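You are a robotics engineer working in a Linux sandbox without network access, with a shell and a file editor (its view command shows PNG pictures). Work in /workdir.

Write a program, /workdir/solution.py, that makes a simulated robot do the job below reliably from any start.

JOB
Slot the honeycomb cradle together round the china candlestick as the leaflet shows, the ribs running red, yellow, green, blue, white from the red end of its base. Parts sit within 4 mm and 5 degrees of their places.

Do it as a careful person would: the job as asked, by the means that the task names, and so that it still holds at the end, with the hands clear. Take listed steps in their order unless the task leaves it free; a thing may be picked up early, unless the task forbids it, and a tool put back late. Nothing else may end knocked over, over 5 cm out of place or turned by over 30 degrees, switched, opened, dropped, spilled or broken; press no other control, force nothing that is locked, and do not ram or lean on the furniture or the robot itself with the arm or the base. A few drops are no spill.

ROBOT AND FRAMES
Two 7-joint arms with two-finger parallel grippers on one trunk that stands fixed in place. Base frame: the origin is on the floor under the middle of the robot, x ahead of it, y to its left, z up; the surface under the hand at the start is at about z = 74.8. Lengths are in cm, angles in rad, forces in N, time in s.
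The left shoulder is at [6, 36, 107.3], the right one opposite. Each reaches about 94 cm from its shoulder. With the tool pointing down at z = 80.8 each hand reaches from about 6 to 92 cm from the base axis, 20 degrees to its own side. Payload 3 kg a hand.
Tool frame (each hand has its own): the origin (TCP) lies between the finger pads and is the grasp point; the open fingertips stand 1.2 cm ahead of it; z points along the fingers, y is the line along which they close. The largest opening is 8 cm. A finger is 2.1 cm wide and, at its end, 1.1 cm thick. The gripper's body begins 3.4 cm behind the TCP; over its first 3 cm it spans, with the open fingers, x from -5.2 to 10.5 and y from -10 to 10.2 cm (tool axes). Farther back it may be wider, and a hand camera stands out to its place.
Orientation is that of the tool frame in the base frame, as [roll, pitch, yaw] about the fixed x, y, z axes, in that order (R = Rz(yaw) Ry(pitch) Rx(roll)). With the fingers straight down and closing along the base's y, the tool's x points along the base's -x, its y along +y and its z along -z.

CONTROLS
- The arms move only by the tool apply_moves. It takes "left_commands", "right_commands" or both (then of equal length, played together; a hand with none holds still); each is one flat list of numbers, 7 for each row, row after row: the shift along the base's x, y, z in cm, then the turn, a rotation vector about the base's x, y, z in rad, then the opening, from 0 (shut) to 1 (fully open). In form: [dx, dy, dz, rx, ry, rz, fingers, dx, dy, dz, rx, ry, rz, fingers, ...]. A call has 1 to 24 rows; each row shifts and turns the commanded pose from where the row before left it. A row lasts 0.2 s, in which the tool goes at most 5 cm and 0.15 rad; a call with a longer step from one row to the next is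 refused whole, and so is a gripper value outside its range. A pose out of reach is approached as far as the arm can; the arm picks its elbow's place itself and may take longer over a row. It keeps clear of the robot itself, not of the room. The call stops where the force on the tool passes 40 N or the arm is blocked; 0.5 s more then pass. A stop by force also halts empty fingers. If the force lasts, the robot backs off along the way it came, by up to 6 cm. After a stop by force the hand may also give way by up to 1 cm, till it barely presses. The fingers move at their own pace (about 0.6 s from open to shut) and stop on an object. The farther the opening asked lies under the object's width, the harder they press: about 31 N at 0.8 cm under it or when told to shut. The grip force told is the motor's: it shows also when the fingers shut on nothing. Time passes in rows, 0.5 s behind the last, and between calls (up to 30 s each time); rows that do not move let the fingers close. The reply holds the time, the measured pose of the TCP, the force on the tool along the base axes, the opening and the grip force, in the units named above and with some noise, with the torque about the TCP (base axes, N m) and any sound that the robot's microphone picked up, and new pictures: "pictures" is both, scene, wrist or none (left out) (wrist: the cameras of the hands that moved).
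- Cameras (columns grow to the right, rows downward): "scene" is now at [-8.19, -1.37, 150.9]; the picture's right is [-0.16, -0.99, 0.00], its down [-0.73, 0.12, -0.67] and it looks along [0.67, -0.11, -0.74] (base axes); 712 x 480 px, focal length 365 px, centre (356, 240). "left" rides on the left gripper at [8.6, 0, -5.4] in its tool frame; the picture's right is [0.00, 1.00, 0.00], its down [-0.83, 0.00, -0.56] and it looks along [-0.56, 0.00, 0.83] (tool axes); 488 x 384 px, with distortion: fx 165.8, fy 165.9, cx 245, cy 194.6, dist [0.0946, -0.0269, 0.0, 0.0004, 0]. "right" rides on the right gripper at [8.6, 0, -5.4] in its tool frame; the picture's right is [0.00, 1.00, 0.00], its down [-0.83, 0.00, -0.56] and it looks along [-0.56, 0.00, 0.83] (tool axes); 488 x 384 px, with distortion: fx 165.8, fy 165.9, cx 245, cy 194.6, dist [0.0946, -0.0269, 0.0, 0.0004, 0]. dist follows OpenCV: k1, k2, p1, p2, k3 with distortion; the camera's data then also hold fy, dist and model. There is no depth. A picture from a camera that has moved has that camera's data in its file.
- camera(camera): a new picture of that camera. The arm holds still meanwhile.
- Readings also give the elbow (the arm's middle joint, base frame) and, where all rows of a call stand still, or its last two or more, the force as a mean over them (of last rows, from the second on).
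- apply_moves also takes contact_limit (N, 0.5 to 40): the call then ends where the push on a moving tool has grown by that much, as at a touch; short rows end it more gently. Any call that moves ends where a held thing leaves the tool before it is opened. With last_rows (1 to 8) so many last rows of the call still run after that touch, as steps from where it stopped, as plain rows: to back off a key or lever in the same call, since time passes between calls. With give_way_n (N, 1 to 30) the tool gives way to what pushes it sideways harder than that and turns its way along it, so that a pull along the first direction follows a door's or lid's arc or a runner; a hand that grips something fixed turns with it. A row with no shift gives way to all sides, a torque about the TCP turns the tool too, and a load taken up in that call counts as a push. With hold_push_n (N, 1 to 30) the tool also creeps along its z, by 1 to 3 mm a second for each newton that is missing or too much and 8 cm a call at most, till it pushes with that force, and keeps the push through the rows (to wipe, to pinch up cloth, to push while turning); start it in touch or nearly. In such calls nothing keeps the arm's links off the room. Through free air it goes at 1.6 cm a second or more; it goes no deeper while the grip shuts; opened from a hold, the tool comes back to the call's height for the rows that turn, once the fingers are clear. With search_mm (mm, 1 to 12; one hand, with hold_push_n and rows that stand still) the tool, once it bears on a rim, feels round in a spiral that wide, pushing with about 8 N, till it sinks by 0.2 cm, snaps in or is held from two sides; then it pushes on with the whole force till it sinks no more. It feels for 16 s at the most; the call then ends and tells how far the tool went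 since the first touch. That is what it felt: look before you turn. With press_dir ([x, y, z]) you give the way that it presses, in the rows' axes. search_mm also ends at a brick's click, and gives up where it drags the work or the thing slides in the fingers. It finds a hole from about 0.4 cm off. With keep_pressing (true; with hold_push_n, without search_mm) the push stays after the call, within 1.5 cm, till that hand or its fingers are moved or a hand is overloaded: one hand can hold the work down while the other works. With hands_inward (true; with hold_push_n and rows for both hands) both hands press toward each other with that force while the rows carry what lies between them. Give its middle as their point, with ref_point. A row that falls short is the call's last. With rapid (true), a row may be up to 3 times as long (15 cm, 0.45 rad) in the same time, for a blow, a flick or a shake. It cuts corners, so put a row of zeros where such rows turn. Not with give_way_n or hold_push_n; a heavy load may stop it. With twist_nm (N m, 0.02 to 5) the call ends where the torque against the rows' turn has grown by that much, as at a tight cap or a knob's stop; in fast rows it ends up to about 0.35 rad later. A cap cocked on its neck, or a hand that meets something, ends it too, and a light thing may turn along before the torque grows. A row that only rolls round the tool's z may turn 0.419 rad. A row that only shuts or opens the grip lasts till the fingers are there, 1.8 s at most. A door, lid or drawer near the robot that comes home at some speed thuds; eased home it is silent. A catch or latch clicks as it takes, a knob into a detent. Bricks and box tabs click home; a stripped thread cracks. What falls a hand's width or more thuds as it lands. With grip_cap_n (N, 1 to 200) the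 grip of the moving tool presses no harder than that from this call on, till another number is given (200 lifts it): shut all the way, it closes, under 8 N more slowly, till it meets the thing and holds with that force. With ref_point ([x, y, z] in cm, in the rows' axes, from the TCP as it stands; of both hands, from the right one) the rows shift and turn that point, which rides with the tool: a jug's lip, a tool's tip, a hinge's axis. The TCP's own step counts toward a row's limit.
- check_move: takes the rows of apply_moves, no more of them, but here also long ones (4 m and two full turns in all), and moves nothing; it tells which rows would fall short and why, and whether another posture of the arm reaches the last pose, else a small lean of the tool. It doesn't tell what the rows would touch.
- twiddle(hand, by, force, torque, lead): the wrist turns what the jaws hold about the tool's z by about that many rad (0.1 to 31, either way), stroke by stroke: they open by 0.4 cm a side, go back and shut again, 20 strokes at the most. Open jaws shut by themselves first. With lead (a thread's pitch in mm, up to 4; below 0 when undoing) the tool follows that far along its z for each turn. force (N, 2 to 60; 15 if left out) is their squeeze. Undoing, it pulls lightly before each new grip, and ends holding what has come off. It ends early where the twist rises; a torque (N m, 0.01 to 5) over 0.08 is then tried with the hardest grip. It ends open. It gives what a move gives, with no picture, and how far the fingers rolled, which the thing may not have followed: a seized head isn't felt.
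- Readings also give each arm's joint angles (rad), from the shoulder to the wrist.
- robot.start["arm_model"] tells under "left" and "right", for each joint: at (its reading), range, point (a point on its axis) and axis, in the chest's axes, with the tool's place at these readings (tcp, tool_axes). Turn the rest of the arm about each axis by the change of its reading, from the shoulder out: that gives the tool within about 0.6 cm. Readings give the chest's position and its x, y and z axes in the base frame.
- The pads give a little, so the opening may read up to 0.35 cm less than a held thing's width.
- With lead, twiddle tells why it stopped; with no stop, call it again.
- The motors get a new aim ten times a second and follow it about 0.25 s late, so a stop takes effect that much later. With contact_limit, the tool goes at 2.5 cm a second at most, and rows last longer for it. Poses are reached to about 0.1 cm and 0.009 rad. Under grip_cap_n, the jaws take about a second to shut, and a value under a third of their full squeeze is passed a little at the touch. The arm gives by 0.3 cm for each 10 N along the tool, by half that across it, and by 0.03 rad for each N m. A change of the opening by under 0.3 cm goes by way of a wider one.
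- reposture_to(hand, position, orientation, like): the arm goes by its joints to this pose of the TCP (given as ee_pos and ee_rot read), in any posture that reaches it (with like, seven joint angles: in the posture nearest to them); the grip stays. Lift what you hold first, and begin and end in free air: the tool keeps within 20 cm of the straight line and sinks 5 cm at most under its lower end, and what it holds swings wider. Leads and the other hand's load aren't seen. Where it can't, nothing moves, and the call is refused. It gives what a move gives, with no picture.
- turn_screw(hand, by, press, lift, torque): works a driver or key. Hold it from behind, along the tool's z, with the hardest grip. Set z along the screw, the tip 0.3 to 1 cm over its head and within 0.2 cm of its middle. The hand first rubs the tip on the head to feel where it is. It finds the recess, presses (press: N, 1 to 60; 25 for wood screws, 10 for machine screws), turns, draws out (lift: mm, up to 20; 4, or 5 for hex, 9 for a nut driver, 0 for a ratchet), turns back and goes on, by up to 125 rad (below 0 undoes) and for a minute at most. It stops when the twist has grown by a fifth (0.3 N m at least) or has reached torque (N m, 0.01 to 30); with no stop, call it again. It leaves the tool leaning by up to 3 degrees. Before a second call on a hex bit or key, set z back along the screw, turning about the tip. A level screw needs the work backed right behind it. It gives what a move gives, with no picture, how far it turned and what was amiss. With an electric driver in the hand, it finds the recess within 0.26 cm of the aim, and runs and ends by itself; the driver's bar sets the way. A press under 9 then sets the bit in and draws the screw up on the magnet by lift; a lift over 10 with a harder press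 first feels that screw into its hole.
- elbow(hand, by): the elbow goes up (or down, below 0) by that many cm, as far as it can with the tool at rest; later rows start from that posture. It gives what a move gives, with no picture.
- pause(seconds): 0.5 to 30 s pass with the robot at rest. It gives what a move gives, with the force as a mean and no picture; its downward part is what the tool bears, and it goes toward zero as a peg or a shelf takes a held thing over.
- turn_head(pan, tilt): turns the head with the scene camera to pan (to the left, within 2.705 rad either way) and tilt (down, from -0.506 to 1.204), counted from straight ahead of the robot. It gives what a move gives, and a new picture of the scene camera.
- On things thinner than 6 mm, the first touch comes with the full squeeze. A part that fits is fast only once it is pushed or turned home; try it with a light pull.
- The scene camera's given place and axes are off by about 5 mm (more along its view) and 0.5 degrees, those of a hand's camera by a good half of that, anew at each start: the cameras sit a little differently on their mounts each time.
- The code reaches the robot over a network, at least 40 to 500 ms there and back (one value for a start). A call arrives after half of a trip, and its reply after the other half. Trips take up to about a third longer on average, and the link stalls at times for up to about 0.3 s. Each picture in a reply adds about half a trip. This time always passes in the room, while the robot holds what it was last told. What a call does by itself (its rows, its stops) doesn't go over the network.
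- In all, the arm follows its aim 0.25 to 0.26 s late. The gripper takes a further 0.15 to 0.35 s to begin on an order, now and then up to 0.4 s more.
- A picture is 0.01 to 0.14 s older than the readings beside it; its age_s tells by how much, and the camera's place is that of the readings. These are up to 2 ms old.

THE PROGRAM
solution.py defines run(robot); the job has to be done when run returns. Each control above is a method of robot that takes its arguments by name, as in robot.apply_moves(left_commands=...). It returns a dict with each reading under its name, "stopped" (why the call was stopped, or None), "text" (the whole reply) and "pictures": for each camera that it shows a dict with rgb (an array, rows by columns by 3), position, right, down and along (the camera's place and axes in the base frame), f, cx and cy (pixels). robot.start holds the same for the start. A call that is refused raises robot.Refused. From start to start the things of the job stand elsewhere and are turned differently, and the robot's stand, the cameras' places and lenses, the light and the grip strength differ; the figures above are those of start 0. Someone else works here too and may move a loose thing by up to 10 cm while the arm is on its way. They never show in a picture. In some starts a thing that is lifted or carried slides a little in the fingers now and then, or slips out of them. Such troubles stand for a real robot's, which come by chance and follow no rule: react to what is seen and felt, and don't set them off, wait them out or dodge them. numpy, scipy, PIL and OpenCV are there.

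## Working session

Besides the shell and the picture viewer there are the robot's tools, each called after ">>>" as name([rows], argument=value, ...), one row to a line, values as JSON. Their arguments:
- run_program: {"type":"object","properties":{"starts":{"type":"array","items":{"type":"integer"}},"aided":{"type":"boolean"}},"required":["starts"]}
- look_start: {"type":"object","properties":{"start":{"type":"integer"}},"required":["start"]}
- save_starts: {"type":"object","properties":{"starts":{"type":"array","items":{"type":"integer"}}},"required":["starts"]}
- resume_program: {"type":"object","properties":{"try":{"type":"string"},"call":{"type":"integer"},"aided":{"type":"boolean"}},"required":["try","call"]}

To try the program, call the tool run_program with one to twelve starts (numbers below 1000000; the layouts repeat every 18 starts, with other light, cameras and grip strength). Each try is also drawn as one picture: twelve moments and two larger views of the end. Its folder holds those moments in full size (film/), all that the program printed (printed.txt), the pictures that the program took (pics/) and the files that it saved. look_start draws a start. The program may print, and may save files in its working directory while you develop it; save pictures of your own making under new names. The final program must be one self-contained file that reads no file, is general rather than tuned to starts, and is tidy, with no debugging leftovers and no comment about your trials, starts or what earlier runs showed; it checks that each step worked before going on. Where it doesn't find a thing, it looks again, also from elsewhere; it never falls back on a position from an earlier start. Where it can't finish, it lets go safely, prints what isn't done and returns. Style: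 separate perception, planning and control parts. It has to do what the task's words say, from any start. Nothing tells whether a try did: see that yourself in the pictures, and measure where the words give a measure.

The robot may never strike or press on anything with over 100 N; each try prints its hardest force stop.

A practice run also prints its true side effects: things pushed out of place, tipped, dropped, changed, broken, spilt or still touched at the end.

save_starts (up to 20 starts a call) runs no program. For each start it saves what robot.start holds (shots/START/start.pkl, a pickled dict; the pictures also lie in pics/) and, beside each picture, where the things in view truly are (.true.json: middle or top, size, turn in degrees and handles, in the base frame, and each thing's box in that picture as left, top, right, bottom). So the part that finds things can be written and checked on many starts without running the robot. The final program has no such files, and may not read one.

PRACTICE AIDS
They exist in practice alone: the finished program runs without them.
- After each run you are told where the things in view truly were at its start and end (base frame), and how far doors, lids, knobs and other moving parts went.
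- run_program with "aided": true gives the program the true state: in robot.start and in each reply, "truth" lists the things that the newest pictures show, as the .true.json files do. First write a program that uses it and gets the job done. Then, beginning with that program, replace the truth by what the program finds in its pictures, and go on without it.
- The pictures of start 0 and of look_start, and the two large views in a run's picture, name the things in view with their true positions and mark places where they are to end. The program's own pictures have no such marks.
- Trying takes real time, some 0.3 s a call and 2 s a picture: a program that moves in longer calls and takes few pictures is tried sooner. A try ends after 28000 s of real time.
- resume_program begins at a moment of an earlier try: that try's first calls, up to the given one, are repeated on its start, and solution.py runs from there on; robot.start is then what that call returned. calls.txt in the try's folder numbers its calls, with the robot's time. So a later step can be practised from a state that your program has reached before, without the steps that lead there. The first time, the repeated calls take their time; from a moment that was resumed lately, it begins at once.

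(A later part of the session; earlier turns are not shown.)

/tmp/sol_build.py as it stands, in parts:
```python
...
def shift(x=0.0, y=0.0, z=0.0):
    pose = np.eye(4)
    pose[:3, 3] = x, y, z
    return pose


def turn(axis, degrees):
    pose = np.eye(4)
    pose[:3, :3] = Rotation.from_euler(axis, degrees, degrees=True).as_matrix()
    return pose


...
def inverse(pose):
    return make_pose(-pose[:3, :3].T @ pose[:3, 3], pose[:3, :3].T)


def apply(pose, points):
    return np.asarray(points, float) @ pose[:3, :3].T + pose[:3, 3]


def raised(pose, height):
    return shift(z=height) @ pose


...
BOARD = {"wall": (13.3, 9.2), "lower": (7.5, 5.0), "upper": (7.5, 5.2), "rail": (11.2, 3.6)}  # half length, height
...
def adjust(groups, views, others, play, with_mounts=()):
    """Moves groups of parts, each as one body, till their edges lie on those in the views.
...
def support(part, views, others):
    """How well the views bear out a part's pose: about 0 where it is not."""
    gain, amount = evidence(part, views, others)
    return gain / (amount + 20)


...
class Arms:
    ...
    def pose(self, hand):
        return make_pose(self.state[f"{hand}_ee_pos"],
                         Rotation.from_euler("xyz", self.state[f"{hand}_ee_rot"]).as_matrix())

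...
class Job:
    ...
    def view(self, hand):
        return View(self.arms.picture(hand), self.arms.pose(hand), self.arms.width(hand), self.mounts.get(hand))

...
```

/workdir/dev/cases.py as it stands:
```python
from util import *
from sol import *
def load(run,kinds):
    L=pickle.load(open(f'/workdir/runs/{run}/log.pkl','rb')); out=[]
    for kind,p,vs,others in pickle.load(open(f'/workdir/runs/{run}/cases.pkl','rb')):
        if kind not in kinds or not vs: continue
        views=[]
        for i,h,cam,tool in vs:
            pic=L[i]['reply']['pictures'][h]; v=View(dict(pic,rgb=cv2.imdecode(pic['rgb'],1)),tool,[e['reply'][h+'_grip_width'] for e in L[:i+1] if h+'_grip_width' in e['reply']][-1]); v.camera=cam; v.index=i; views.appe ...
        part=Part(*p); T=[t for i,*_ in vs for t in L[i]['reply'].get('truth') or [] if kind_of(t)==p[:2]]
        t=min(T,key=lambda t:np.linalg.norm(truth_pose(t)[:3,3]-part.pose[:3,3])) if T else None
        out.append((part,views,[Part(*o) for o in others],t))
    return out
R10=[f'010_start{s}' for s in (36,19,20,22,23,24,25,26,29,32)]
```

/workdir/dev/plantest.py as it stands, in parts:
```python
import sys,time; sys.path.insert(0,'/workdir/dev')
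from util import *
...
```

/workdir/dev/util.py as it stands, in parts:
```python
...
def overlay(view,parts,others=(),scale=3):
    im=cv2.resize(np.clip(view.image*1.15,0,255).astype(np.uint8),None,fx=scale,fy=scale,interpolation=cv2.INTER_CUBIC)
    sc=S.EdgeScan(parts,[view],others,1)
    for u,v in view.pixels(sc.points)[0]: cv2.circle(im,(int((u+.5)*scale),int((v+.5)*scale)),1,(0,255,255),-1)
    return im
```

View /workdir/v/held.png

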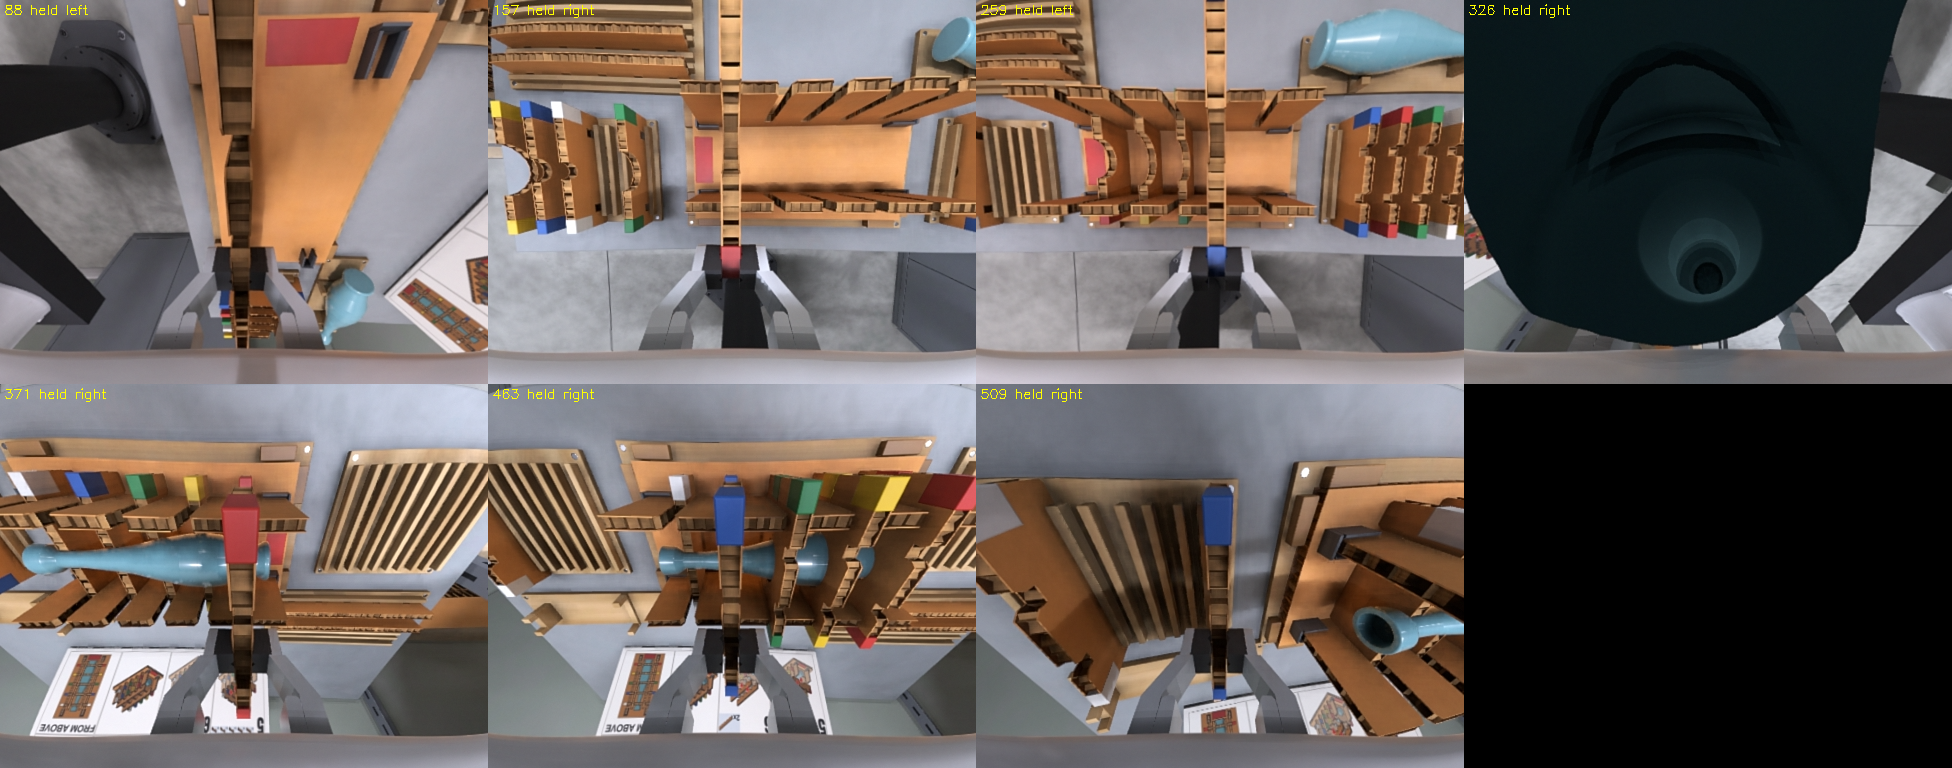

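```bash
cd /workdir; echo "R11=[f'011_start{s}' for s in (29,25,23,26,21,27,28,30,31,33,34,35)]" >> dev/cases.py
cat > dev/t_held.py <<'E'
import sys,time; sys.path.insert(0,'/workdir/dev')
from cases import *
import collections
def held_pose(part, view):
    tool=view.tool; local=inverse(tool)@part.pose; fits=[]
    for sag, drop in itertools.product((0,-3,3,-7,7),(0,0.45,0.9,1.35)):
        trial=replace(part,pose=raised(tool@turn('y',sag)@local,-drop))
        adjust([[trial]],[view],[],(0.3,0.1,0.3,0.005,0.03,0.01))
        fits.append((support(trial,[view],[])*(1 if sag==drop==0 else 0.9),trial.pose))
    return max(fits,key=lambda f:f[0])
out=collections.defaultdict(list); t0=time.time()
for run in R11:
    for part,views,others,t in load(run,['held']):
        if part.kind=='stick' or t is None: continue
        s,p=held_pose(part,views[0]); c=lambda P:apply(P,(0,0,BOARD[part.kind][1]/2))
        R=part.pose[:3,:3]; true=(t['centre']-c(part.pose))@R; est=(c(p)-c(part.pose))@R; tilt=np.degrees(np.arccos(p[2,2]))
        g=inverse(part.pose)@views[0].tool; key=part.kind,'cam out' if (g[:3,0]@(g[0,3],0,0))>0 and abs(g[0,3])>4 else 'cam in'
        out[key].append(np.r_[est-true,tilt-t['tilt'],s,true])
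        if abs(est-true).max()>0.3 or abs(true).max()>0.4: print(run,views[0].index,part.name,key[1],'at %.1f'%g[0,3],'true',true,t['tilt'],'est',est,round(tilt,1),round(s,2))
print(time.time()-t0)
for k in sorted(out):
    a=np.array(out[k]); print(k,len(a),'err mean',a.mean(0)[:5],'sd',a.std(0)[:5],'true mean',a.mean(0)[5:],'sd',a.std(0)[5:])
E
python3 dev/t_held.py
```

```text
011_start29 86 side wall cam in at 2.2 true [0.   0.03 0.2 ] 0 est [-0.17 -0.01 -0.21] 0.5 0.15
011_start29 221 yellow lower rib cam out at -4.2 true [0.08 0.01 0.14] 1 est [-0.35 -0.01 -0.98] 6.6 0.1
011_start29 246 yellow lower rib cam in at 7.2 true [ 0.03  0.05 -0.24] 2 est [-0.02  0.01  0.09] 0.7 0.16
011_start29 280 green lower rib cam in at -7.2 true [-0.13  0.01 -0.34] 4 est [-0.04 -0.02  0.09] 0.2 0.2
011_start29 316 blue lower rib cam in at 7.3 true [-0.01  0.08 -0.42] 1 est [-0.04  0.04 -0.48] 3.1 0.14
011_start29 416 white lower rib cam in at 7.3 true [ 0.21  0.04 -0.5 ] 3 est [ 0.08  0.02 -0.12] 0.3 0.17
011_start29 550 yellow upper rib cam in at 0.0 true [-0.05  0.    0.17] 0 est [-0.28  0.03 -0.44] 6.9 0.15
011_start29 678 top rail cam in at 2.6 true [ 0.08  0.   -0.2 ] 4 est [ 0.09 -0.02 -0.92] 3.6 0.15
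011_start29 709 top rail cam in at 2.6 true [ 0.14 -0.01  0.21] 0 est [ 0.02 -0.02 -1.03] 3.2 0.15
011_start23 88 side wall cam in at 2.3 true [ 0.03 -0.03  0.18] 0 est [-0.16 -0.03 -0.2 ] 0.8 0.17
011_start23 118 side wall cam in at 2.3 true [ 0.04 -0.02  0.25] 0 est [-0.15 -0.02 -0.11] 0.5 0.17
011_start23 149 red lower rib cam in at 7.3 true [ 0.21  0.03 -1.25] 7 est [ 0.12  0.06 -1.22] 2.6 0.19
011_start23 363 red upper rib cam in at 0.0 true [-0.03 -0.01 -0.02] 0 est [-0.22 -0.01 -0.91] 7.7 0.09
011_start23 454 blue upper rib cam out at -7.3 true [-0.18 -0.02  0.2 ] 1 est [ 0.3  -0.   -0.38] 6.2 0.1
011_start23 546 top rail cam in at 2.6 true [ 0.19 -0.03  0.13] 0 est [-0.01  0.   -0.62] 2.8 0.12
011_start26 88 side wall cam in at 2.2 true [-0.05 -0.01 -0.05] 0 est [-0.3  -0.01 -0.4 ] 2.8 0.19
011_start26 213 green lower rib cam in at -7.2 true [-0.12  0.03  0.05] 0 est [ 0.11 -0.04  0.54] 7.1 0.12
011_start26 248 blue lower rib cam in at 7.2 true [ 0.06  0.05 -0.35] 3 est [0.01 0.   0.01] 0.4 0.2
011_start26 280 white lower rib cam in at 7.3 true [ 0.06  0.   -0.67] 4 est [ 0.    0.03 -0.13] 0.5 0.22
011_start26 418 green upper rib cam in at 0.0 true [-0.02 -0.01 -0.02] 0 est [-0.22  0.02 -0.6 ] 7.2 0.07
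011_start26 448 blue upper rib cam in at 7.2 true [-0.18  0.06  0.02] 1 est [-0.18  0.02 -0.43] 3.3 0.11
011_start26 478 white upper rib cam in at 0.0 true [-0.05 -0.02  0.13] 1 est [ 0.1  -0.05 -0.84] 6.8 0.08
011_start26 511 top rail cam in at 2.6 true [0.03 0.01 0.11] 0 est [ 0.03  0.   -1.12] 2.1 0.13
011_start21 87 top rail cam in at -5.5 true [ 0.21 -0.    0.28] 0 est [-0.06 -0.03 -0.7 ] 2.7 0.17
011_start21 117 side wall cam in at 2.3 true [ 0.15 -0.02  0.07] 1 est [-0.2 -0.  -0.3] 2.8 0.16
011_start21 179 red lower rib cam in at 7.3 true [ 0.21 -0.04 -0.22] 1 est [-0.11 -0.02 -0.38] 7.5 0.15
011_start21 283 blue lower rib cam in at 7.3 true [-0.    0.15 -0.23] 1 est [0.01 0.03 0.09] 0.3 0.17
011_start21 517 white upper rib cam in at -0.0 true [-0.06 -0.01 -0.05] 1 est [-0.25  0.04 -0.41] 7.4 0.15
011_start21 548 top rail cam in at 2.6 true [0.16 0.03 0.17] 0 est [ 0.07 -0.04 -1.07] 2.6 0.13
011_start21 577 top rail cam in at -5.5 true [-0.1   0.05  0.05] 1 est [-0.01  0.01  0.37] 0.6 0.2
011_start27 105 side wall cam in at 2.2 true [ 0.09  0.03 -0.06] 0 est [-0.14 -0.04 -0.61] 0.7 0.12
011_start27 142 side wall cam out at 6.8 true [-0.02  0.01  0.29] 1 est [-0.27 -0.02 -0.17] 2.9 0.1
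011_start27 514 top rail cam in at 2.6 true [ 0.27 -0.02  0.15] 0 est [ 0.03 -0.05 -1.28] 0.6 0.14
011_start28 88 side wall cam in at 2.3 true [-0.04 -0.06  0.08] 0 est [-0.24 -0.01 -0.35] 3.4 0.19
011_start28 118 side wall cam in at 2.2 true [-0.   -0.04  0.01] 0 est [-0.28 -0.02 -0.44] 3.4 0.18
011_start28 553 top rail cam in at 2.6 true [-0.07 -0.02  0.32] 1 est [ 0.05 -0.02 -1.  ] 3.3 0.14
011_start30 87 side wall cam in at 2.2 true [0.03 0.01 0.05] 1 est [-0.42  0.02 -0.37] 2.5 0.17
011_start30 239 green lower rib cam in at -7.3 true [-0.11  0.02 -0.1 ] 1 est [ 0.03 -0.    0.5 ] 2.8 0.13
011_start30 407 yellow upper rib cam in at 0.0 true [-0.09 -0.02  0.08] 0 est [-0.35  0.03 -0.35] 7.2 0.14
011_start30 556 top rail cam in at 2.6 true [-0.01  0.01  0.21] 0 est [ 0.04  0.01 -1.05] 2.9 0.13
011_start31 88 side wall cam in at 2.2 true [0.03 0.06 0.17] 1 est [-0.33 -0.03  0.  ] 3.5 0.15
011_start31 213 green lower rib cam in at -7.2 true [-0.04 -0.04  0.06] 0 est [ 0.18 -0.04  0.49] 7.5 0.14
011_start31 280 white lower rib cam in at 7.2 true [0.1  0.02 0.09] 0 est [-0.05  0.02  0.43] 2.8 0.14
011_start31 386 yellow upper rib cam in at 0.0 true [ 0.02 -0.05  0.19] 0 est [-0.24  0.03 -0.43] 6.6 0.11
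011_start31 416 green upper rib cam in at 0.0 true [-0.01 -0.07  0.17] 1 est [-0.28  0.05 -0.49] 7.3 0.12
011_start31 447 blue upper rib cam in at -7.3 true [-0.03 -0.09  0.2 ] 1 est [ 0.09  0.   -0.25] 1.0 0.15
011_start31 509 top rail cam in at 2.6 true [ 0.12 -0.01  0.17] 0 est [-0.09 -0.   -0.62] 2.5 0.13
011_start31 537 top rail cam in at 2.6 true [ 0.27 -0.04  0.3 ] 0 est [ 0.03  0.   -1.32] 3.7 0.14
011_start33 88 side wall cam in at 2.2 true [0.   0.01 0.06] 1 est [-0.04  0.02 -0.97] 0.7 0.17
011_start33 118 side wall cam in at 2.3 true [ 0.04 -0.06  0.26] 0 est [-0.29  0.03 -0.02] 3.4 0.17
011_start33 292 white lower rib cam in at 7.3 true [ 0.1   0.01 -0.45] 4 est [ 0.01  0.03 -0.12] 0.3 0.18
011_start33 371 red upper rib cam in at 0.0 true [-0.05 -0.03  0.17] 1 est [-0.32  0.03 -0.41] 7.0 0.15
011_start33 401 yellow upper rib cam in at 0.0 true [ 0.09 -0.02  0.1 ] 1 est [-0.26  0.03 -0.43] 6.4 0.16
011_start33 463 blue upper rib cam in at -0.0 true [-0.09  0.09 -1.18] 2 est [ 0.19  0.03 -0.54] 2.3 0.14
011_start33 509 blue upper rib cam in at 0.0 true [-0.14 -0.02 -1.07] 10 est [ 0.12 -0.04  0.  ] 10.6 0.11
011_start34 118 side wall cam in at 2.3 true [0.   0.03 0.05] 1 est [-0.09  0.   -0.53] 1.2 0.19
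011_start34 395 yellow upper rib cam in at -0.0 true [-0.08  0.05  0.03] 1 est [-0.35  0.04 -0.44] 7.6 0.13
011_start34 454 blue upper rib cam in at -7.2 true [ 0.05 -0.01  0.05] 1 est [ 0.07 -0.01 -0.38] 0.2 0.14
011_start34 517 top rail cam in at 2.6 true [-0.05 -0.03 -0.06] 1 est [ 0.07 -0.01 -1.4 ] 2.7 0.16
011_start34 548 top rail cam in at 2.6 true [-0.    0.03 -0.06] 0 est [ 0.01  0.   -0.86] 0.4 0.18
011_start35 88 side wall cam in at 2.2 true [0.05 0.   0.12] 0 est [-0.18  0.   -0.7 ] 0.5 0.17
011_start35 118 side wall cam in at 2.3 true [-0.01  0.01  0.25] 0 est [-0.31  0.01 -0.44] 3.0 0.16
011_start35 407 green upper rib cam in at 0.0 true [-0.19  0.03  0.07] 1 est [-0.29  0.03 -0.41] 7.8 0.13
011_start35 472 white upper rib cam in at 0.0 true [-0.04  0.05  0.12] 0 est [-0.24  0.04 -0.42] 6.8 0.14
011_start35 504 top rail cam in at 2.6 true [-0.    0.06  0.17] 0 est [ 0.09 -0.02 -0.86] 3.7 0.18
011_start35 534 top rail cam in at 2.6 true [0.   0.   0.22] 1 est [-0.02 -0.03 -0.28] 1.3 0.16
70.43373489379883
('lower', 'cam in') 55 err mean [ 0.   -0.01  0.09  0.3   0.17] sd [0.1  0.04 0.22 2.44 0.03] true mean [-0.    0.01 -0.08] sd [0.08 0.04 0.25]
('lower', 'cam out') 1 err mean [-0.43 -0.01 -1.13  5.63  0.1 ] sd [0. 0. 0. 0. 0.] true mean [0.08 0.01 0.14] sd [0. 0. 0.]
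('rail', 'cam in') 21 err mean [-0.05 -0.01 -0.8   1.62  0.15] sd [0.15 0.03 0.53 1.4  0.02] true mean [ 0.07 -0.    0.14] sd [0.13 0.03 0.12]
('upper', 'cam in') 54 err mean [-0.06  0.01 -0.16  2.46  0.14] sd [0.14 0.04 0.35 2.88 0.03] true mean [-0.03  0.    0.02] sd [0.07 0.04 0.25]
('upper', 'cam out') 1 err mean [ 0.48  0.02 -0.58  5.22  0.1 ] sd [0. 0. 0. 0. 0.] true mean [-0.18 -0.02  0.2 ] sd [0. 0. 0.]
('wall', 'cam in') 21 err mean [-0.24 -0.   -0.37  2.06  0.16] sd [0.1  0.04 0.26 1.61 0.02] true mean [-0.   -0.    0.12] sd [0.07 0.03 0.1 ]
('wall', 'cam out') 2 err mean [-0.27 -0.01 -0.28  2.73  0.12] sd [0.02 0.03 0.18 0.83 0.01] true mean [-0.06 -0.    0.3 ] sd [0.04 0.02 0.  ]
```

```bash
cd /workdir; cat > dev/t_held2.py <<'E'
import sys,time; sys.path.insert(0,'/workdir/dev')
from cases import *
ims=[]
for run,idx in (('011_start35',(88,407,504)),('011_start26',(213,280)),('011_start33',(463,))):
    for part,views,others,t in load(run,['held']):
        if views[0].index in idx:
            c=apply(part.pose,(0,0,BOARD[part.kind][1]/2)); p=replace(part,pose=shift(*(t['centre']-c))@part.pose)
            im=overlay(views[0],[p],scale=3); ims.append(im[:1050,732-150:732+150]); print(part.name,t['size'],t['tilt'])
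cv2.imwrite('v/o.png',np.hstack(ims)[...,::-1])
E
python3 dev/t_held2.py
```

```text
side wall [26.6, 1.0, 9.2] 0
green upper rib [15.0, 1.0, 5.2] 1
top rail [22.4, 1.0, 3.6] 0
green lower rib [15.0, 1.0, 5.0] 0
white lower rib [15.0, 1.0, 5.0] 4
blue upper rib [15.0, 1.0, 5.2] 2
```

View /workdir/v/o.png

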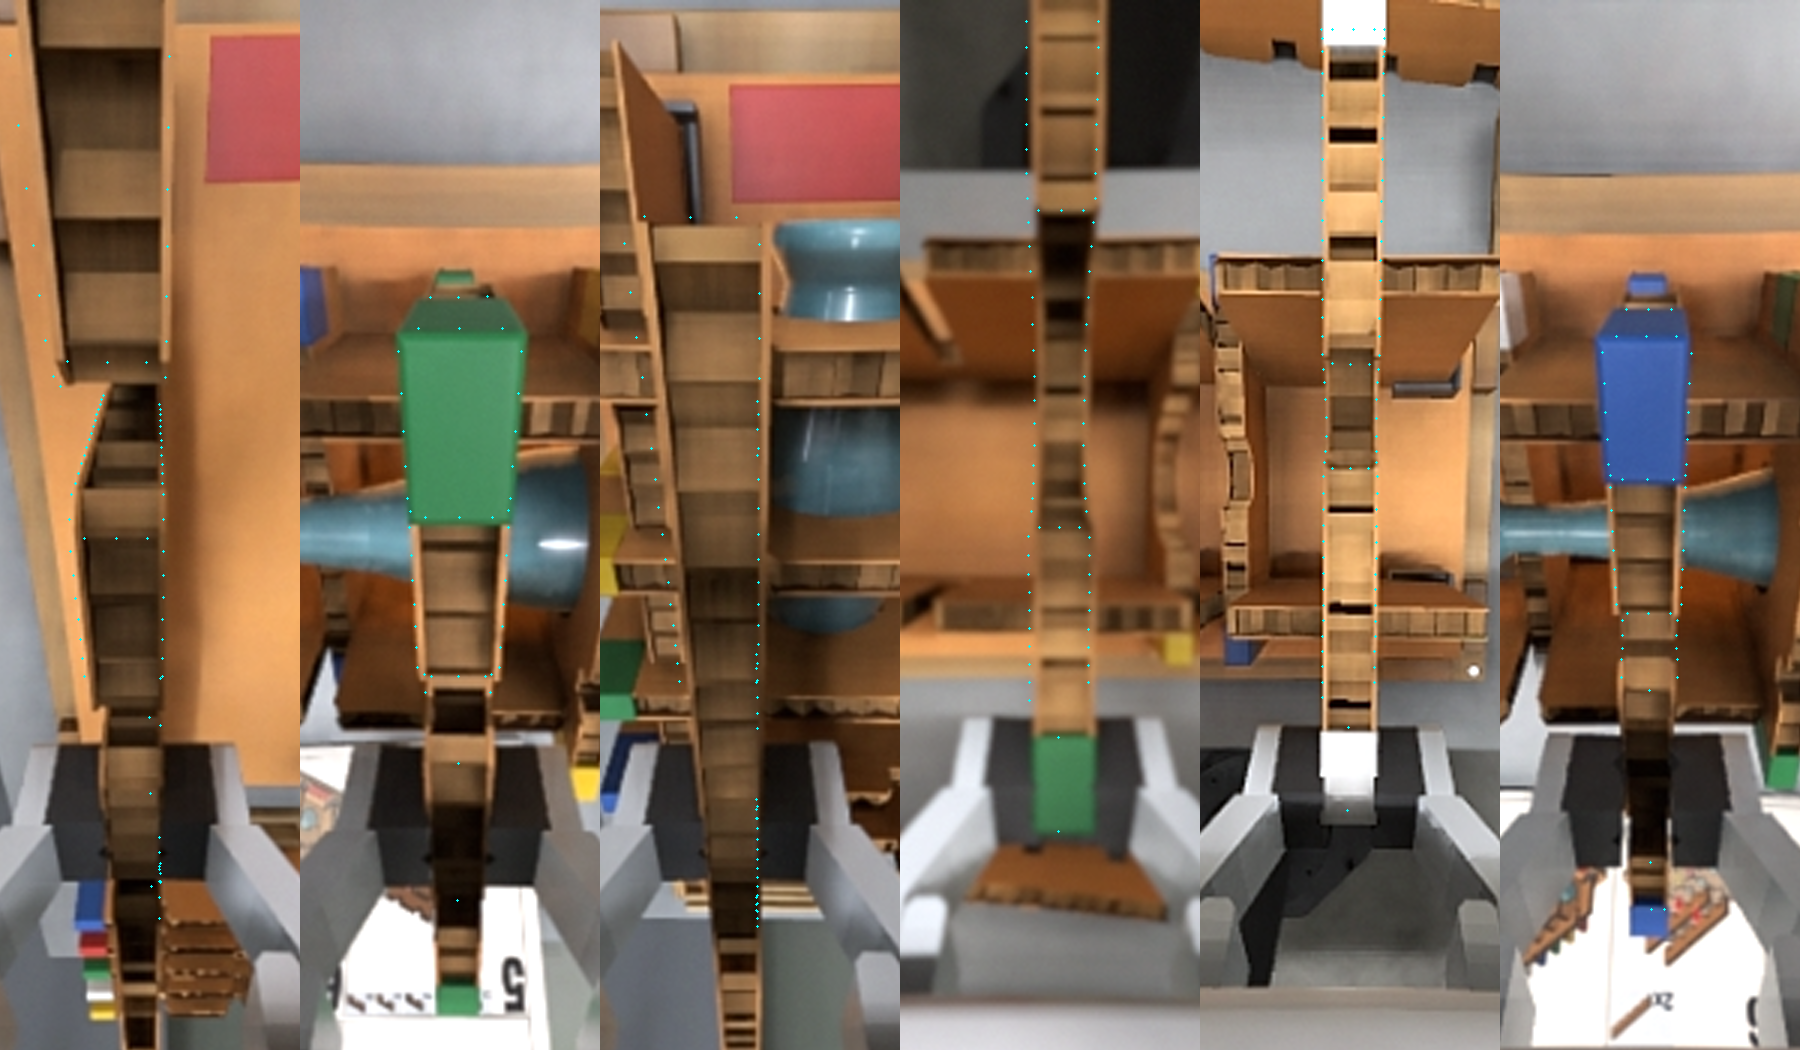

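```bash
cd /workdir; cat > dev/t_above.py <<'E'
import re,glob,sys,collections,numpy as np
np.set_printoptions(suppress=True,precision=2,linewidth=220)
seat={'side wall':0,'lower':0,'upper':5,'rail':8,'candle':5}; out=collections.defaultdict(list)
for f in sorted(glob.glob(f'runs/{sys.argv[1]}_*/dev.txt')):
    kind=None; base=76.3
    for l in open(f):
        if l.startswith('   survey base'): base=76.3-float(re.findall(r'-?\d+\.\d*',l)[2])
        if l.startswith('===== fit'): kind=[k for k in seat if k in l][0]; n=0
        if l.startswith('   plan'): g=[float(x) for x in re.findall(r'-?\d+\.\d*',l)[:3]]; n=0
        if kind and ' lower n' in l: z=float(re.findall(r'-?\d+\.\d*',l)[3]); n+=1
        if kind and ' let_go' in l and n: out[kind].append((z-base-seat[kind]-g[2],n,f[9:16])); n=0
for k,v in out.items(): print(k,np.sort([a for a,*_ in v]),[(round(a,2),n,f) for a,n,f in v if n>2])
E
python3 dev/t_above.py 011; python3 dev/logshow.py 011_start29 o 2 2 $(python3 - <<'E'
import pickle
L=pickle.load(open('/workdir/runs/011_start29/log.pkl','rb'))
print(*[i for i in range(462,472) if L[i]['reply']['pictures']])
E
); sed -n '/fit ..white lower/,/RESULT/p' runs/011_start29/dev.txt | grep -v "search n" | cut -c1-150 | head -14;  sed -n '/fit ..top rail/,$p' runs/011_start29/dev.txt | grep -E "seat|RESULT|lower n"| cut -c1-150; grep -h -B3 "FAILED" runs/011_start27/dev.txt runs/011_start30/dev.txt | cut -c1-150
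```

```text
side wall [-0.35 -0.28 -0.28 -0.28 -0.25 -0.25 -0.2  -0.18 -0.17 -0.15 -0.14 -0.12 -0.11 -0.1  -0.1  -0.07 -0.07 -0.05 -0.01  0.    0.01  0.01  0.38] [(-0.15, 3, 'start21'), (0.38, 4, 'start25'), (0.0, 8, 'start33')]
lower [-1.56 -0.18 -0.17 -0.14 -0.13 -0.13 -0.13 -0.12 -0.11 -0.1  -0.1  -0.09 -0.09 -0.08 -0.08 -0.07 -0.06 -0.06 -0.05 -0.05 -0.04 -0.04 -0.04 -0.04 -0.03 -0.03 -0.03 -0.02 -0.02 -0.01  0.    0.    0.    0.01  0.01  0.02
  0.02  0.04  0.04  0.04  0.05  0.05  0.06  0.07  0.09  0.09  0.1   0.11  0.13  0.13  0.15  0.15  0.19  0.29  0.32  0.46] [(0.15, 3, 'start21'), (-0.13, 3, 'start21'), (0.29, 5, 'start23'), (-0.05, 13, 'start23'), (0.32, 4, 'start23'), (-0.04, 3, 'start29'), (0.46, 5, 'start29')]
candle [1.22 1.24 1.25 1.26 1.27 1.32 1.33 1.35 1.38 1.39 1.47] []
upper [-4.52 -0.28 -0.23 -0.21 -0.21 -0.21 -0.18 -0.18 -0.18 -0.18 -0.16 -0.16 -0.15 -0.15 -0.15 -0.14 -0.14 -0.14 -0.13 -0.13 -0.13 -0.13 -0.12 -0.12 -0.11 -0.11 -0.09 -0.09 -0.09 -0.08 -0.08 -0.06 -0.05 -0.05 -0.05 -0.05
 -0.04 -0.04 -0.04 -0.03 -0.02 -0.01 -0.01  0.01  0.03  0.04  0.04  0.05  0.06  0.07  0.11  0.14  0.21  0.24] [(0.24, 3, 'start33'), (-4.52, 80, 'start33')]
rail [-0.3  -0.24 -0.24 -0.23 -0.21 -0.21 -0.2  -0.19 -0.18 -0.18 -0.15 -0.15 -0.15 -0.14 -0.12 -0.12 -0.12 -0.11 -0.04  0.07] [(-0.12, 4, 'start28')]
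===== fit ['white lower rib']
===== search ['white lower rib']
  #361 577.8 l park n24 [41.28, 12.57, 116.85] F [0.1, 0.1, 0.7] [0.02, 0.02, 0.0] w 8.0 0.2 q [-0.4 -0.6  0.8  2.2  0.4  1.4 -0.2] 
  #362 581.1 l park n13 [37.14, 44.49, 116.9] F [-0.49, 0.79, 0.17] [0.01, -0.02, -0.01] w 8.0 0.1 q [-0.6 -0.8  0.3  2.5  0.2  1.4 -0.5] 
   remeasure 0.17 0
   remeasure 0.02 0
   remeasure 0.09 0
   remeasure 0.02 9
  #394 629.3 r park n22 [36.67, -43.66, 117.11] F [-0.3, -0.18, 0.55] [0.03, -0.01, 0.0] w 7.99 0.2 q [-2.4  1.1  2.5  2.5 -0.5  1.6  0.4] 
   plan left at [7.25 0.   4.2 ] z [-0.47  0.   -0.88] yaw 0 0 lean [0. 0.] [ 0.28 -0.14] cost 6.0 stretch 45.6 62.4 bend 0.94 1.2
  #397 636.5 l look_closely n24 [45.82, 27.84, 84.55] F [-0.1, -0.2, 0.5] [0.0, 0.0, -0.02] w 8.0 0.0 q [-0.8  0.4  0.8  2.4  0.   1.   0.6] 
  #398 637.6 l look_closely n2 [45.83, 27.86, 84.55] F [-0.24, 0.17, 0.11] [-0.02, -0.01, 0.01] w 8.0 0.0 q [-0.8  0.4  0.8  2.4  0.   1.   0.6] 
  #401 641.3 l look_closely n11 [46.41, 30.98, 84.26] F [0.34, 0.09, 0.27] [-0.02, 0.0, -0.04] w 8.0 0.1 q [-0.6  0.5  0.8  2.3 -0.5  1.2  0.1] 
   remeasure 0.16 0
  #679 1134.8 l lower n11 [40.68, 3.12, 87.69] F [-0.5, -0.6, 2.0] [-0.28, -0.03, -0.01] w 0.9 41.8 q [-0.2  0.2  0.9  2.5 -0.3  0.6 -0.6] stopped in 
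  #680 1136.3 l lower n3 [40.57, 3.03, 87.12] F [0.6, -0.7, 1.6] [-0.27, -0.02, 0.04] w 0.9 42.0 q [-0.2  0.3  0.9  2.5 -0.4  0.5 -0.5] stopped in row
   seat top rail [-0.23  0.09 -0.03] [-0.02 -0.18  0.05] 0.13
   RESULT top rail true off [0.02 0.11 0.03] yaw -90.0 -90.0 tilt 0 
  #710 1189.6 l lower n11 [46.26, 2.99, 86.84] F [-0.2, 0.0, 1.7] [-0.02, 0.01, -0.01] w 0.89 42.3 q [ 0.   0.3  0.6  2.3 -0.3  0.6 -0.6] 
   seat top rail [ 0.06  0.11 -0.04] [ 0.   -1.3   0.35] 0.13
   seat top rail [-0.07  0.06 -0.23] [ 0.01 -0.11 -0.11] 0.14
   RESULT top rail true off [0.02 0.11 0.06] yaw 90.0 -90.0 tilt 0 
  #81 142.5 l pick_up n5 [84.53, 18.77, 92.19] F [-1.0, -0.4, 0.4] [0.0, 0.03, -0.02] w 4.0 0.2 q [ 0.1  1.   0.3  1.  -0.3  1.1 -1.2] 
  #83 149.5 l park n24 [58.37, 12.64, 117.07] F [-0.2, -0.2, -0.3] [-0.02, 0.01, 0.0] w 8.0 0.0 q [ 0.2  0.   0.2  1.8 -0.   1.3  0.4] 
  #84 153.1 l park n10 [36.99, 39.88, 116.91] F [-0.42, 0.22, -0.02] [-0.02, -0.03, -0.01] w 8.0 0.1 q [ 0.  -0.8 -0.1  2.5 -0.1  1.4 -0. ] 
   FAILED pick_up
--
  #120 228.2 l look_closely n6 [78.82, 13.84, 88.56] F [-0.96, 0.08, -0.05] [0.01, 0.02, -0.01] w 8.02 0.1 q [ 0.3  0.7  0.   1.6 -0.9  0.6 -1.6] 
   remeasure 0.15 -12
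   prepared side wall true off [ 0.   -0.02  0.23] yaw -90.0 90.0 tilt 12 
   FAILED confirm
--
  #102 179.2 l look_closely n5 [79.23, 13.87, 88.61] F [-1.01, 0.2, -0.57] [0.02, -0.02, -0.01] w 7.97 0.1 q [ 0.1  0.8  0.2  1.5 -1.   0.7 -1.5] 
   remeasure 0.14 -13
   prepared side wall true off [0.02 0.01 0.27] yaw -90.0 90.2 tilt 12 
   FAILED confirm
--
  #117 207.1 l pick_up n5 [86.6, 23.18, 91.08] F [0.0, 0.4, -0.6] [0.0, -0.01, 0.01] w 2.73 0.0 q [-0.   1.   0.4  1.  -0.4  1.  -1.3] 
  #119 214.8 l park n24 [61.03, 9.18, 117.13] F [-0.6, 0.1, 0.3] [0.0, -0.02, -0.02] w 7.97 0.1 q [ 0.2  0.2  0.3  1.6 -0.1  1.4  0.5] 
  #120 218.5 l park n11 [36.98, 40.03, 117.08] F [-0.28, 0.49, -0.16] [-0.02, 0.01, 0.03] w 7.97 0.0 q [-0.1 -0.8 -0.   2.5 -0.   1.4 -0.1] 
   FAILED pick_up
```

View /workdir/v/o.png

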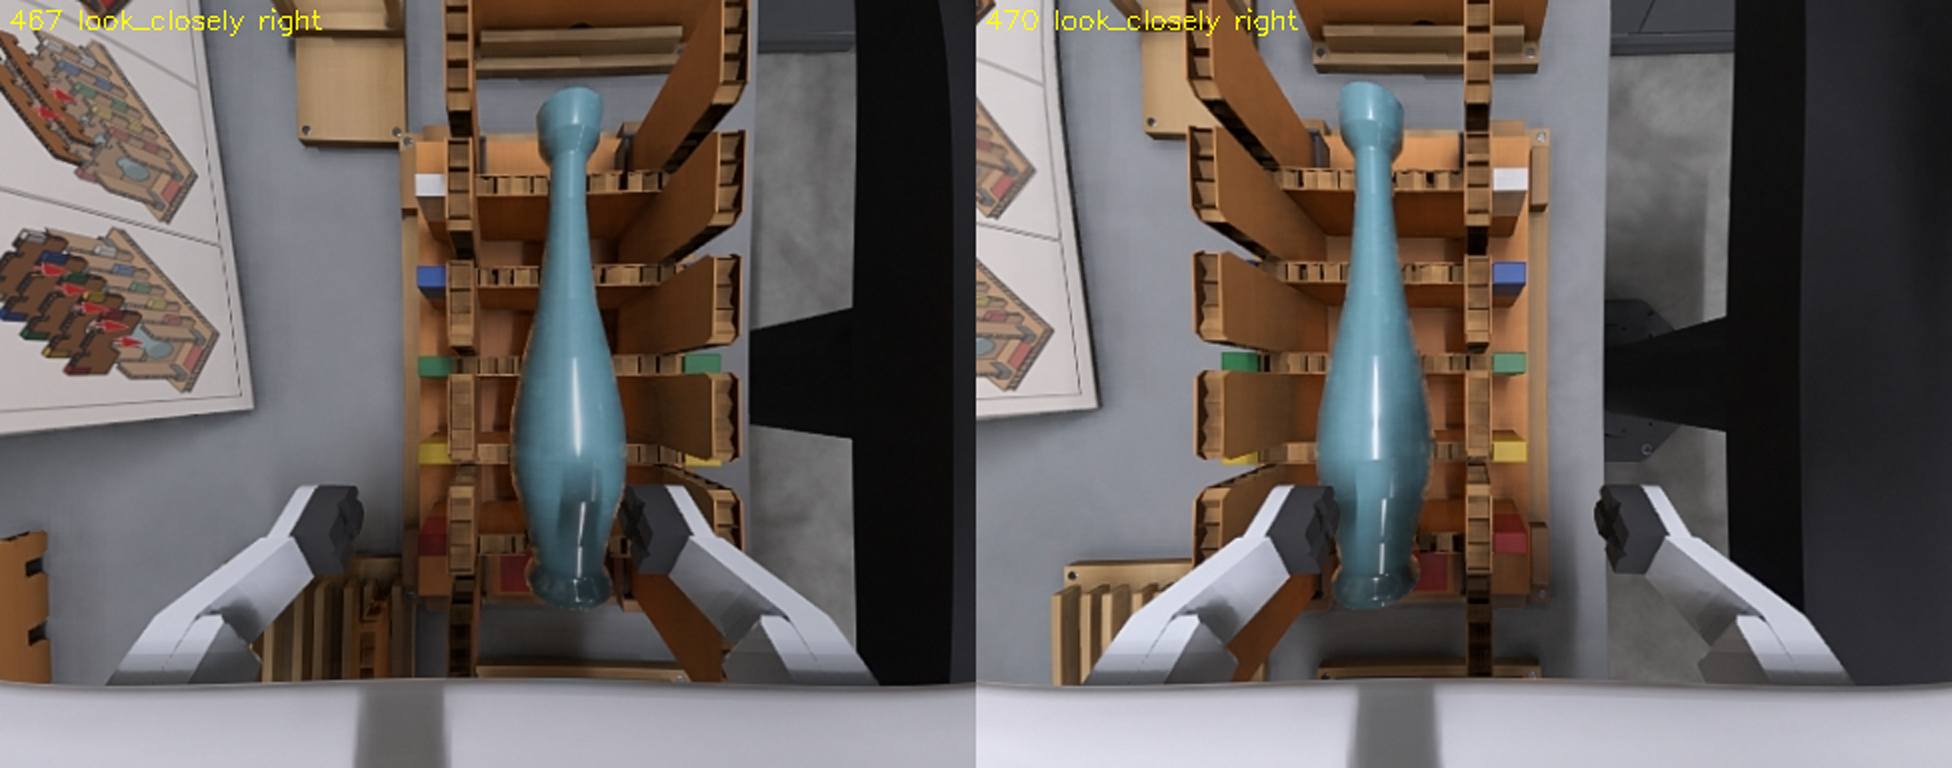

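```bash
cd /workdir; python3 - <<'E'
import pickle,numpy as np
for s in (26,21,27,23,35,29,31):
    L=pickle.load(open(f'runs/011_start{s}/log.pkl','rb')); last=None; o=[]
    for i,e in enumerate(L):
        T={t['name']:t for t in e['reply'].get('truth') or []}
        b=T.get('cradle base'); 
        if b: base=b['centre']
        t=T.get('china candlestick'); n=sum('upper' in k and v['centre'][2]>83 and v['centre'][2]<84.5 for k,v in T.items())
        if t and 80<t['centre'][2]<82:
            d=(tuple(np.round(np.subtract(t['centre'],base),2)),)
            if d!=last: o.append((i,n,*[float(x) for x in d[0][1:]])); last=d
    print(s,base,o)
print(t)
E
sed -n 1,12p runs/011_start29/dev.txt | cut -c1-120;  grep "survey" runs/011_start29/dev.txt | grep -v "#" | grep lower
```

```text
26 [58.3, -9.5, 76.3] [(308, 0, -27.0, 4.5), (309, 0, -27.0, 4.6), (315, 0, -0.5, 5.0), (316, 0, -0.4, 5.0), (329, 0, -0.1, 5.0), (330, 0, -0.1, 4.9), (359, 1, -0.2, 4.9), (419, 3, -0.2, 4.9), (449, 4, -0.1, 4.9), (479, 5, -0.2, 4.9), (512, 5, -0.2, 4.9), (513, 5, -0.1, 4.9), (514, 5, -0.2, 4.9)]
21 [58.4, 0.5, 76.3] [(343, 0, -27.3, 4.5), (350, 0, -0.5, 5.0), (363, 0, 0.0, 5.0), (364, 0, 0.0, 4.9), (393, 1, -0.1, 4.9), (486, 4, -0.2, 4.9)]
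27 [68.4, -9.4, 76.3] [(330, 0, -27.2, 4.5), (331, 0, -27.2, 4.4), (337, 0, -0.3, 4.9), (515, 5, -0.2, 4.9)]
23 [58.4, -9.5, 76.3] [(327, 0, -27.1, 4.3), (334, 0, -0.3, 5.0), (425, 3, -0.3, 5.0), (455, 4, -0.3, 4.9), (456, 4, -0.3, 4.9), (484, 5, -0.3, 4.9)]
35 [58.4, 0.6, 76.3] [(311, 0, -27.1, 4.3), (318, 0, -0.1, 4.9), (348, 1, -0.2, 4.9), (349, 1, -0.2, 4.9), (409, 3, -0.2, 4.9), (442, 4, -0.2, 4.9), (473, 5, -0.3, 4.9), (505, 5, -0.2, 4.9), (535, 5, -0.3, 4.9)]
29 [43.4, 0.6, 76.3] [(444, 0, -27.1, 4.5), (449, 0, -0.5, 5.0), (646, 5, -0.4, 5.0)]
31 [58.3, -9.4, 76.3] [(307, 0, -27.3, 4.5), (313, 0, -0.3, 5.0), (327, 0, 0.0, 5.0), (328, 0, 0.0, 4.9), (357, 1, -0.2, 4.9), (538, 5, -0.2, 4.9)]
{'name': 'china candlestick', 'centre': [58.4, -9.6, 81.2], 'size': [5.8, 5.8, 23.0], 'yaw': -2.0, 'tilt': 90, 'foot_top_z': [78.2, 84.3]}
  #1 2.5 l survey n9 [37.19, 43.98, 116.94] F [-0.1, 0.5, 0.0] [0.0, 0.0, -0.01] w 8.0 0.1 q [-0.  -0.8 -0.2  2.5 -0.1  
  #2 5.4 r survey n11 [36.91, -44.03, 116.96] F [-0.5, -0.1, 0.1] [0.0, 0.0, -0.01] w 7.97 0.1 q [ 0.1 -0.8 -0.3  2.5 -0
  #5 9.3 l park n4 [36.98, 44.46, 117.04] F [0.02, -0.05, 0.07] [-0.01, -0.03, 0.03] w 8.0 0.1 q [-0.  -0.8 -0.2  2.5 -0
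  #7 14.7 r survey n22 [48.1, -27.66, 89.06] F [0.13, -0.19, -0.56] [0.0, -0.03, 0.0] w 7.97 0.1 q [0.2 0.1 0.  2.4 0.1 
  #10 17.4 r survey n6 [47.79, -21.48, 94.08] F [-0.12, 0.57, 0.55] [-0.01, 0.03, -0.02] w 7.97 0.0 q [ 0.2 -0.1  0.1  2
  #13 20.3 r survey n7 [57.21, -9.52, 94.62] F [0.51, 0.62, 0.29] [0.0, 0.02, -0.01] w 7.97 0.0 q [ 0.3  0.2  0.2  2.1 -
  #16 23.7 r survey n9 [44.56, 3.59, 91.6] F [-0.08, -0.13, -0.3] [0.01, -0.02, 0.01] w 7.97 0.1 q [ 0.5  0.3  0.3  2.1 
  #19 27.1 r survey n9 [41.56, -18.85, 88.13] F [0.17, -0.65, -0.34] [0.05, -0.03, 0.0] w 7.97 0.0 q [ 0.3  0.   0.2  2.
  #22 30.6 r survey n9 [48.62, -19.94, 91.09] F [0.07, -0.07, 0.16] [-0.02, -0.03, -0.03] w 7.97 0.1 q [ 0.2 -0.   0.2  
  #25 33.5 r survey n6 [60.37, -22.06, 90.87] F [0.62, -0.38, 0.3] [0.01, 0.01, 0.0] w 7.97 0.1 q [ 0.3  0.3  0.1  2.2 -
  #28 36.3 r survey n7 [54.51, -13.39, 91.99] F [-0.15, 0.49, -0.04] [0.02, 0.0, 0.0] w 7.97 0.1 q [ 0.2  0.1  0.2  2.4 
  #31 39.3 r survey n6 [52.88, -0.34, 92.31] F [0.18, 0.86, 0.16] [-0.01, 0.0, 0.0] w 7.97 0.1 q [ 0.4  0.3  0.3  2.2 -0
   survey red lower rib true off [-0.01 -0.02  0.07] yaw 0.0 0.0 tilt 0 
   survey yellow lower rib true off [-0.01  0.02  0.15] yaw 0.0 -0.1 tilt 0 
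   survey green lower rib true off [-0.04 -0.02  0.03] yaw 0.0 0.1 tilt 0 
   survey blue lower rib true off [-0.02 -0.03  0.09] yaw 0.0 -0.0 tilt 0 
   survey white lower rib no pose
```

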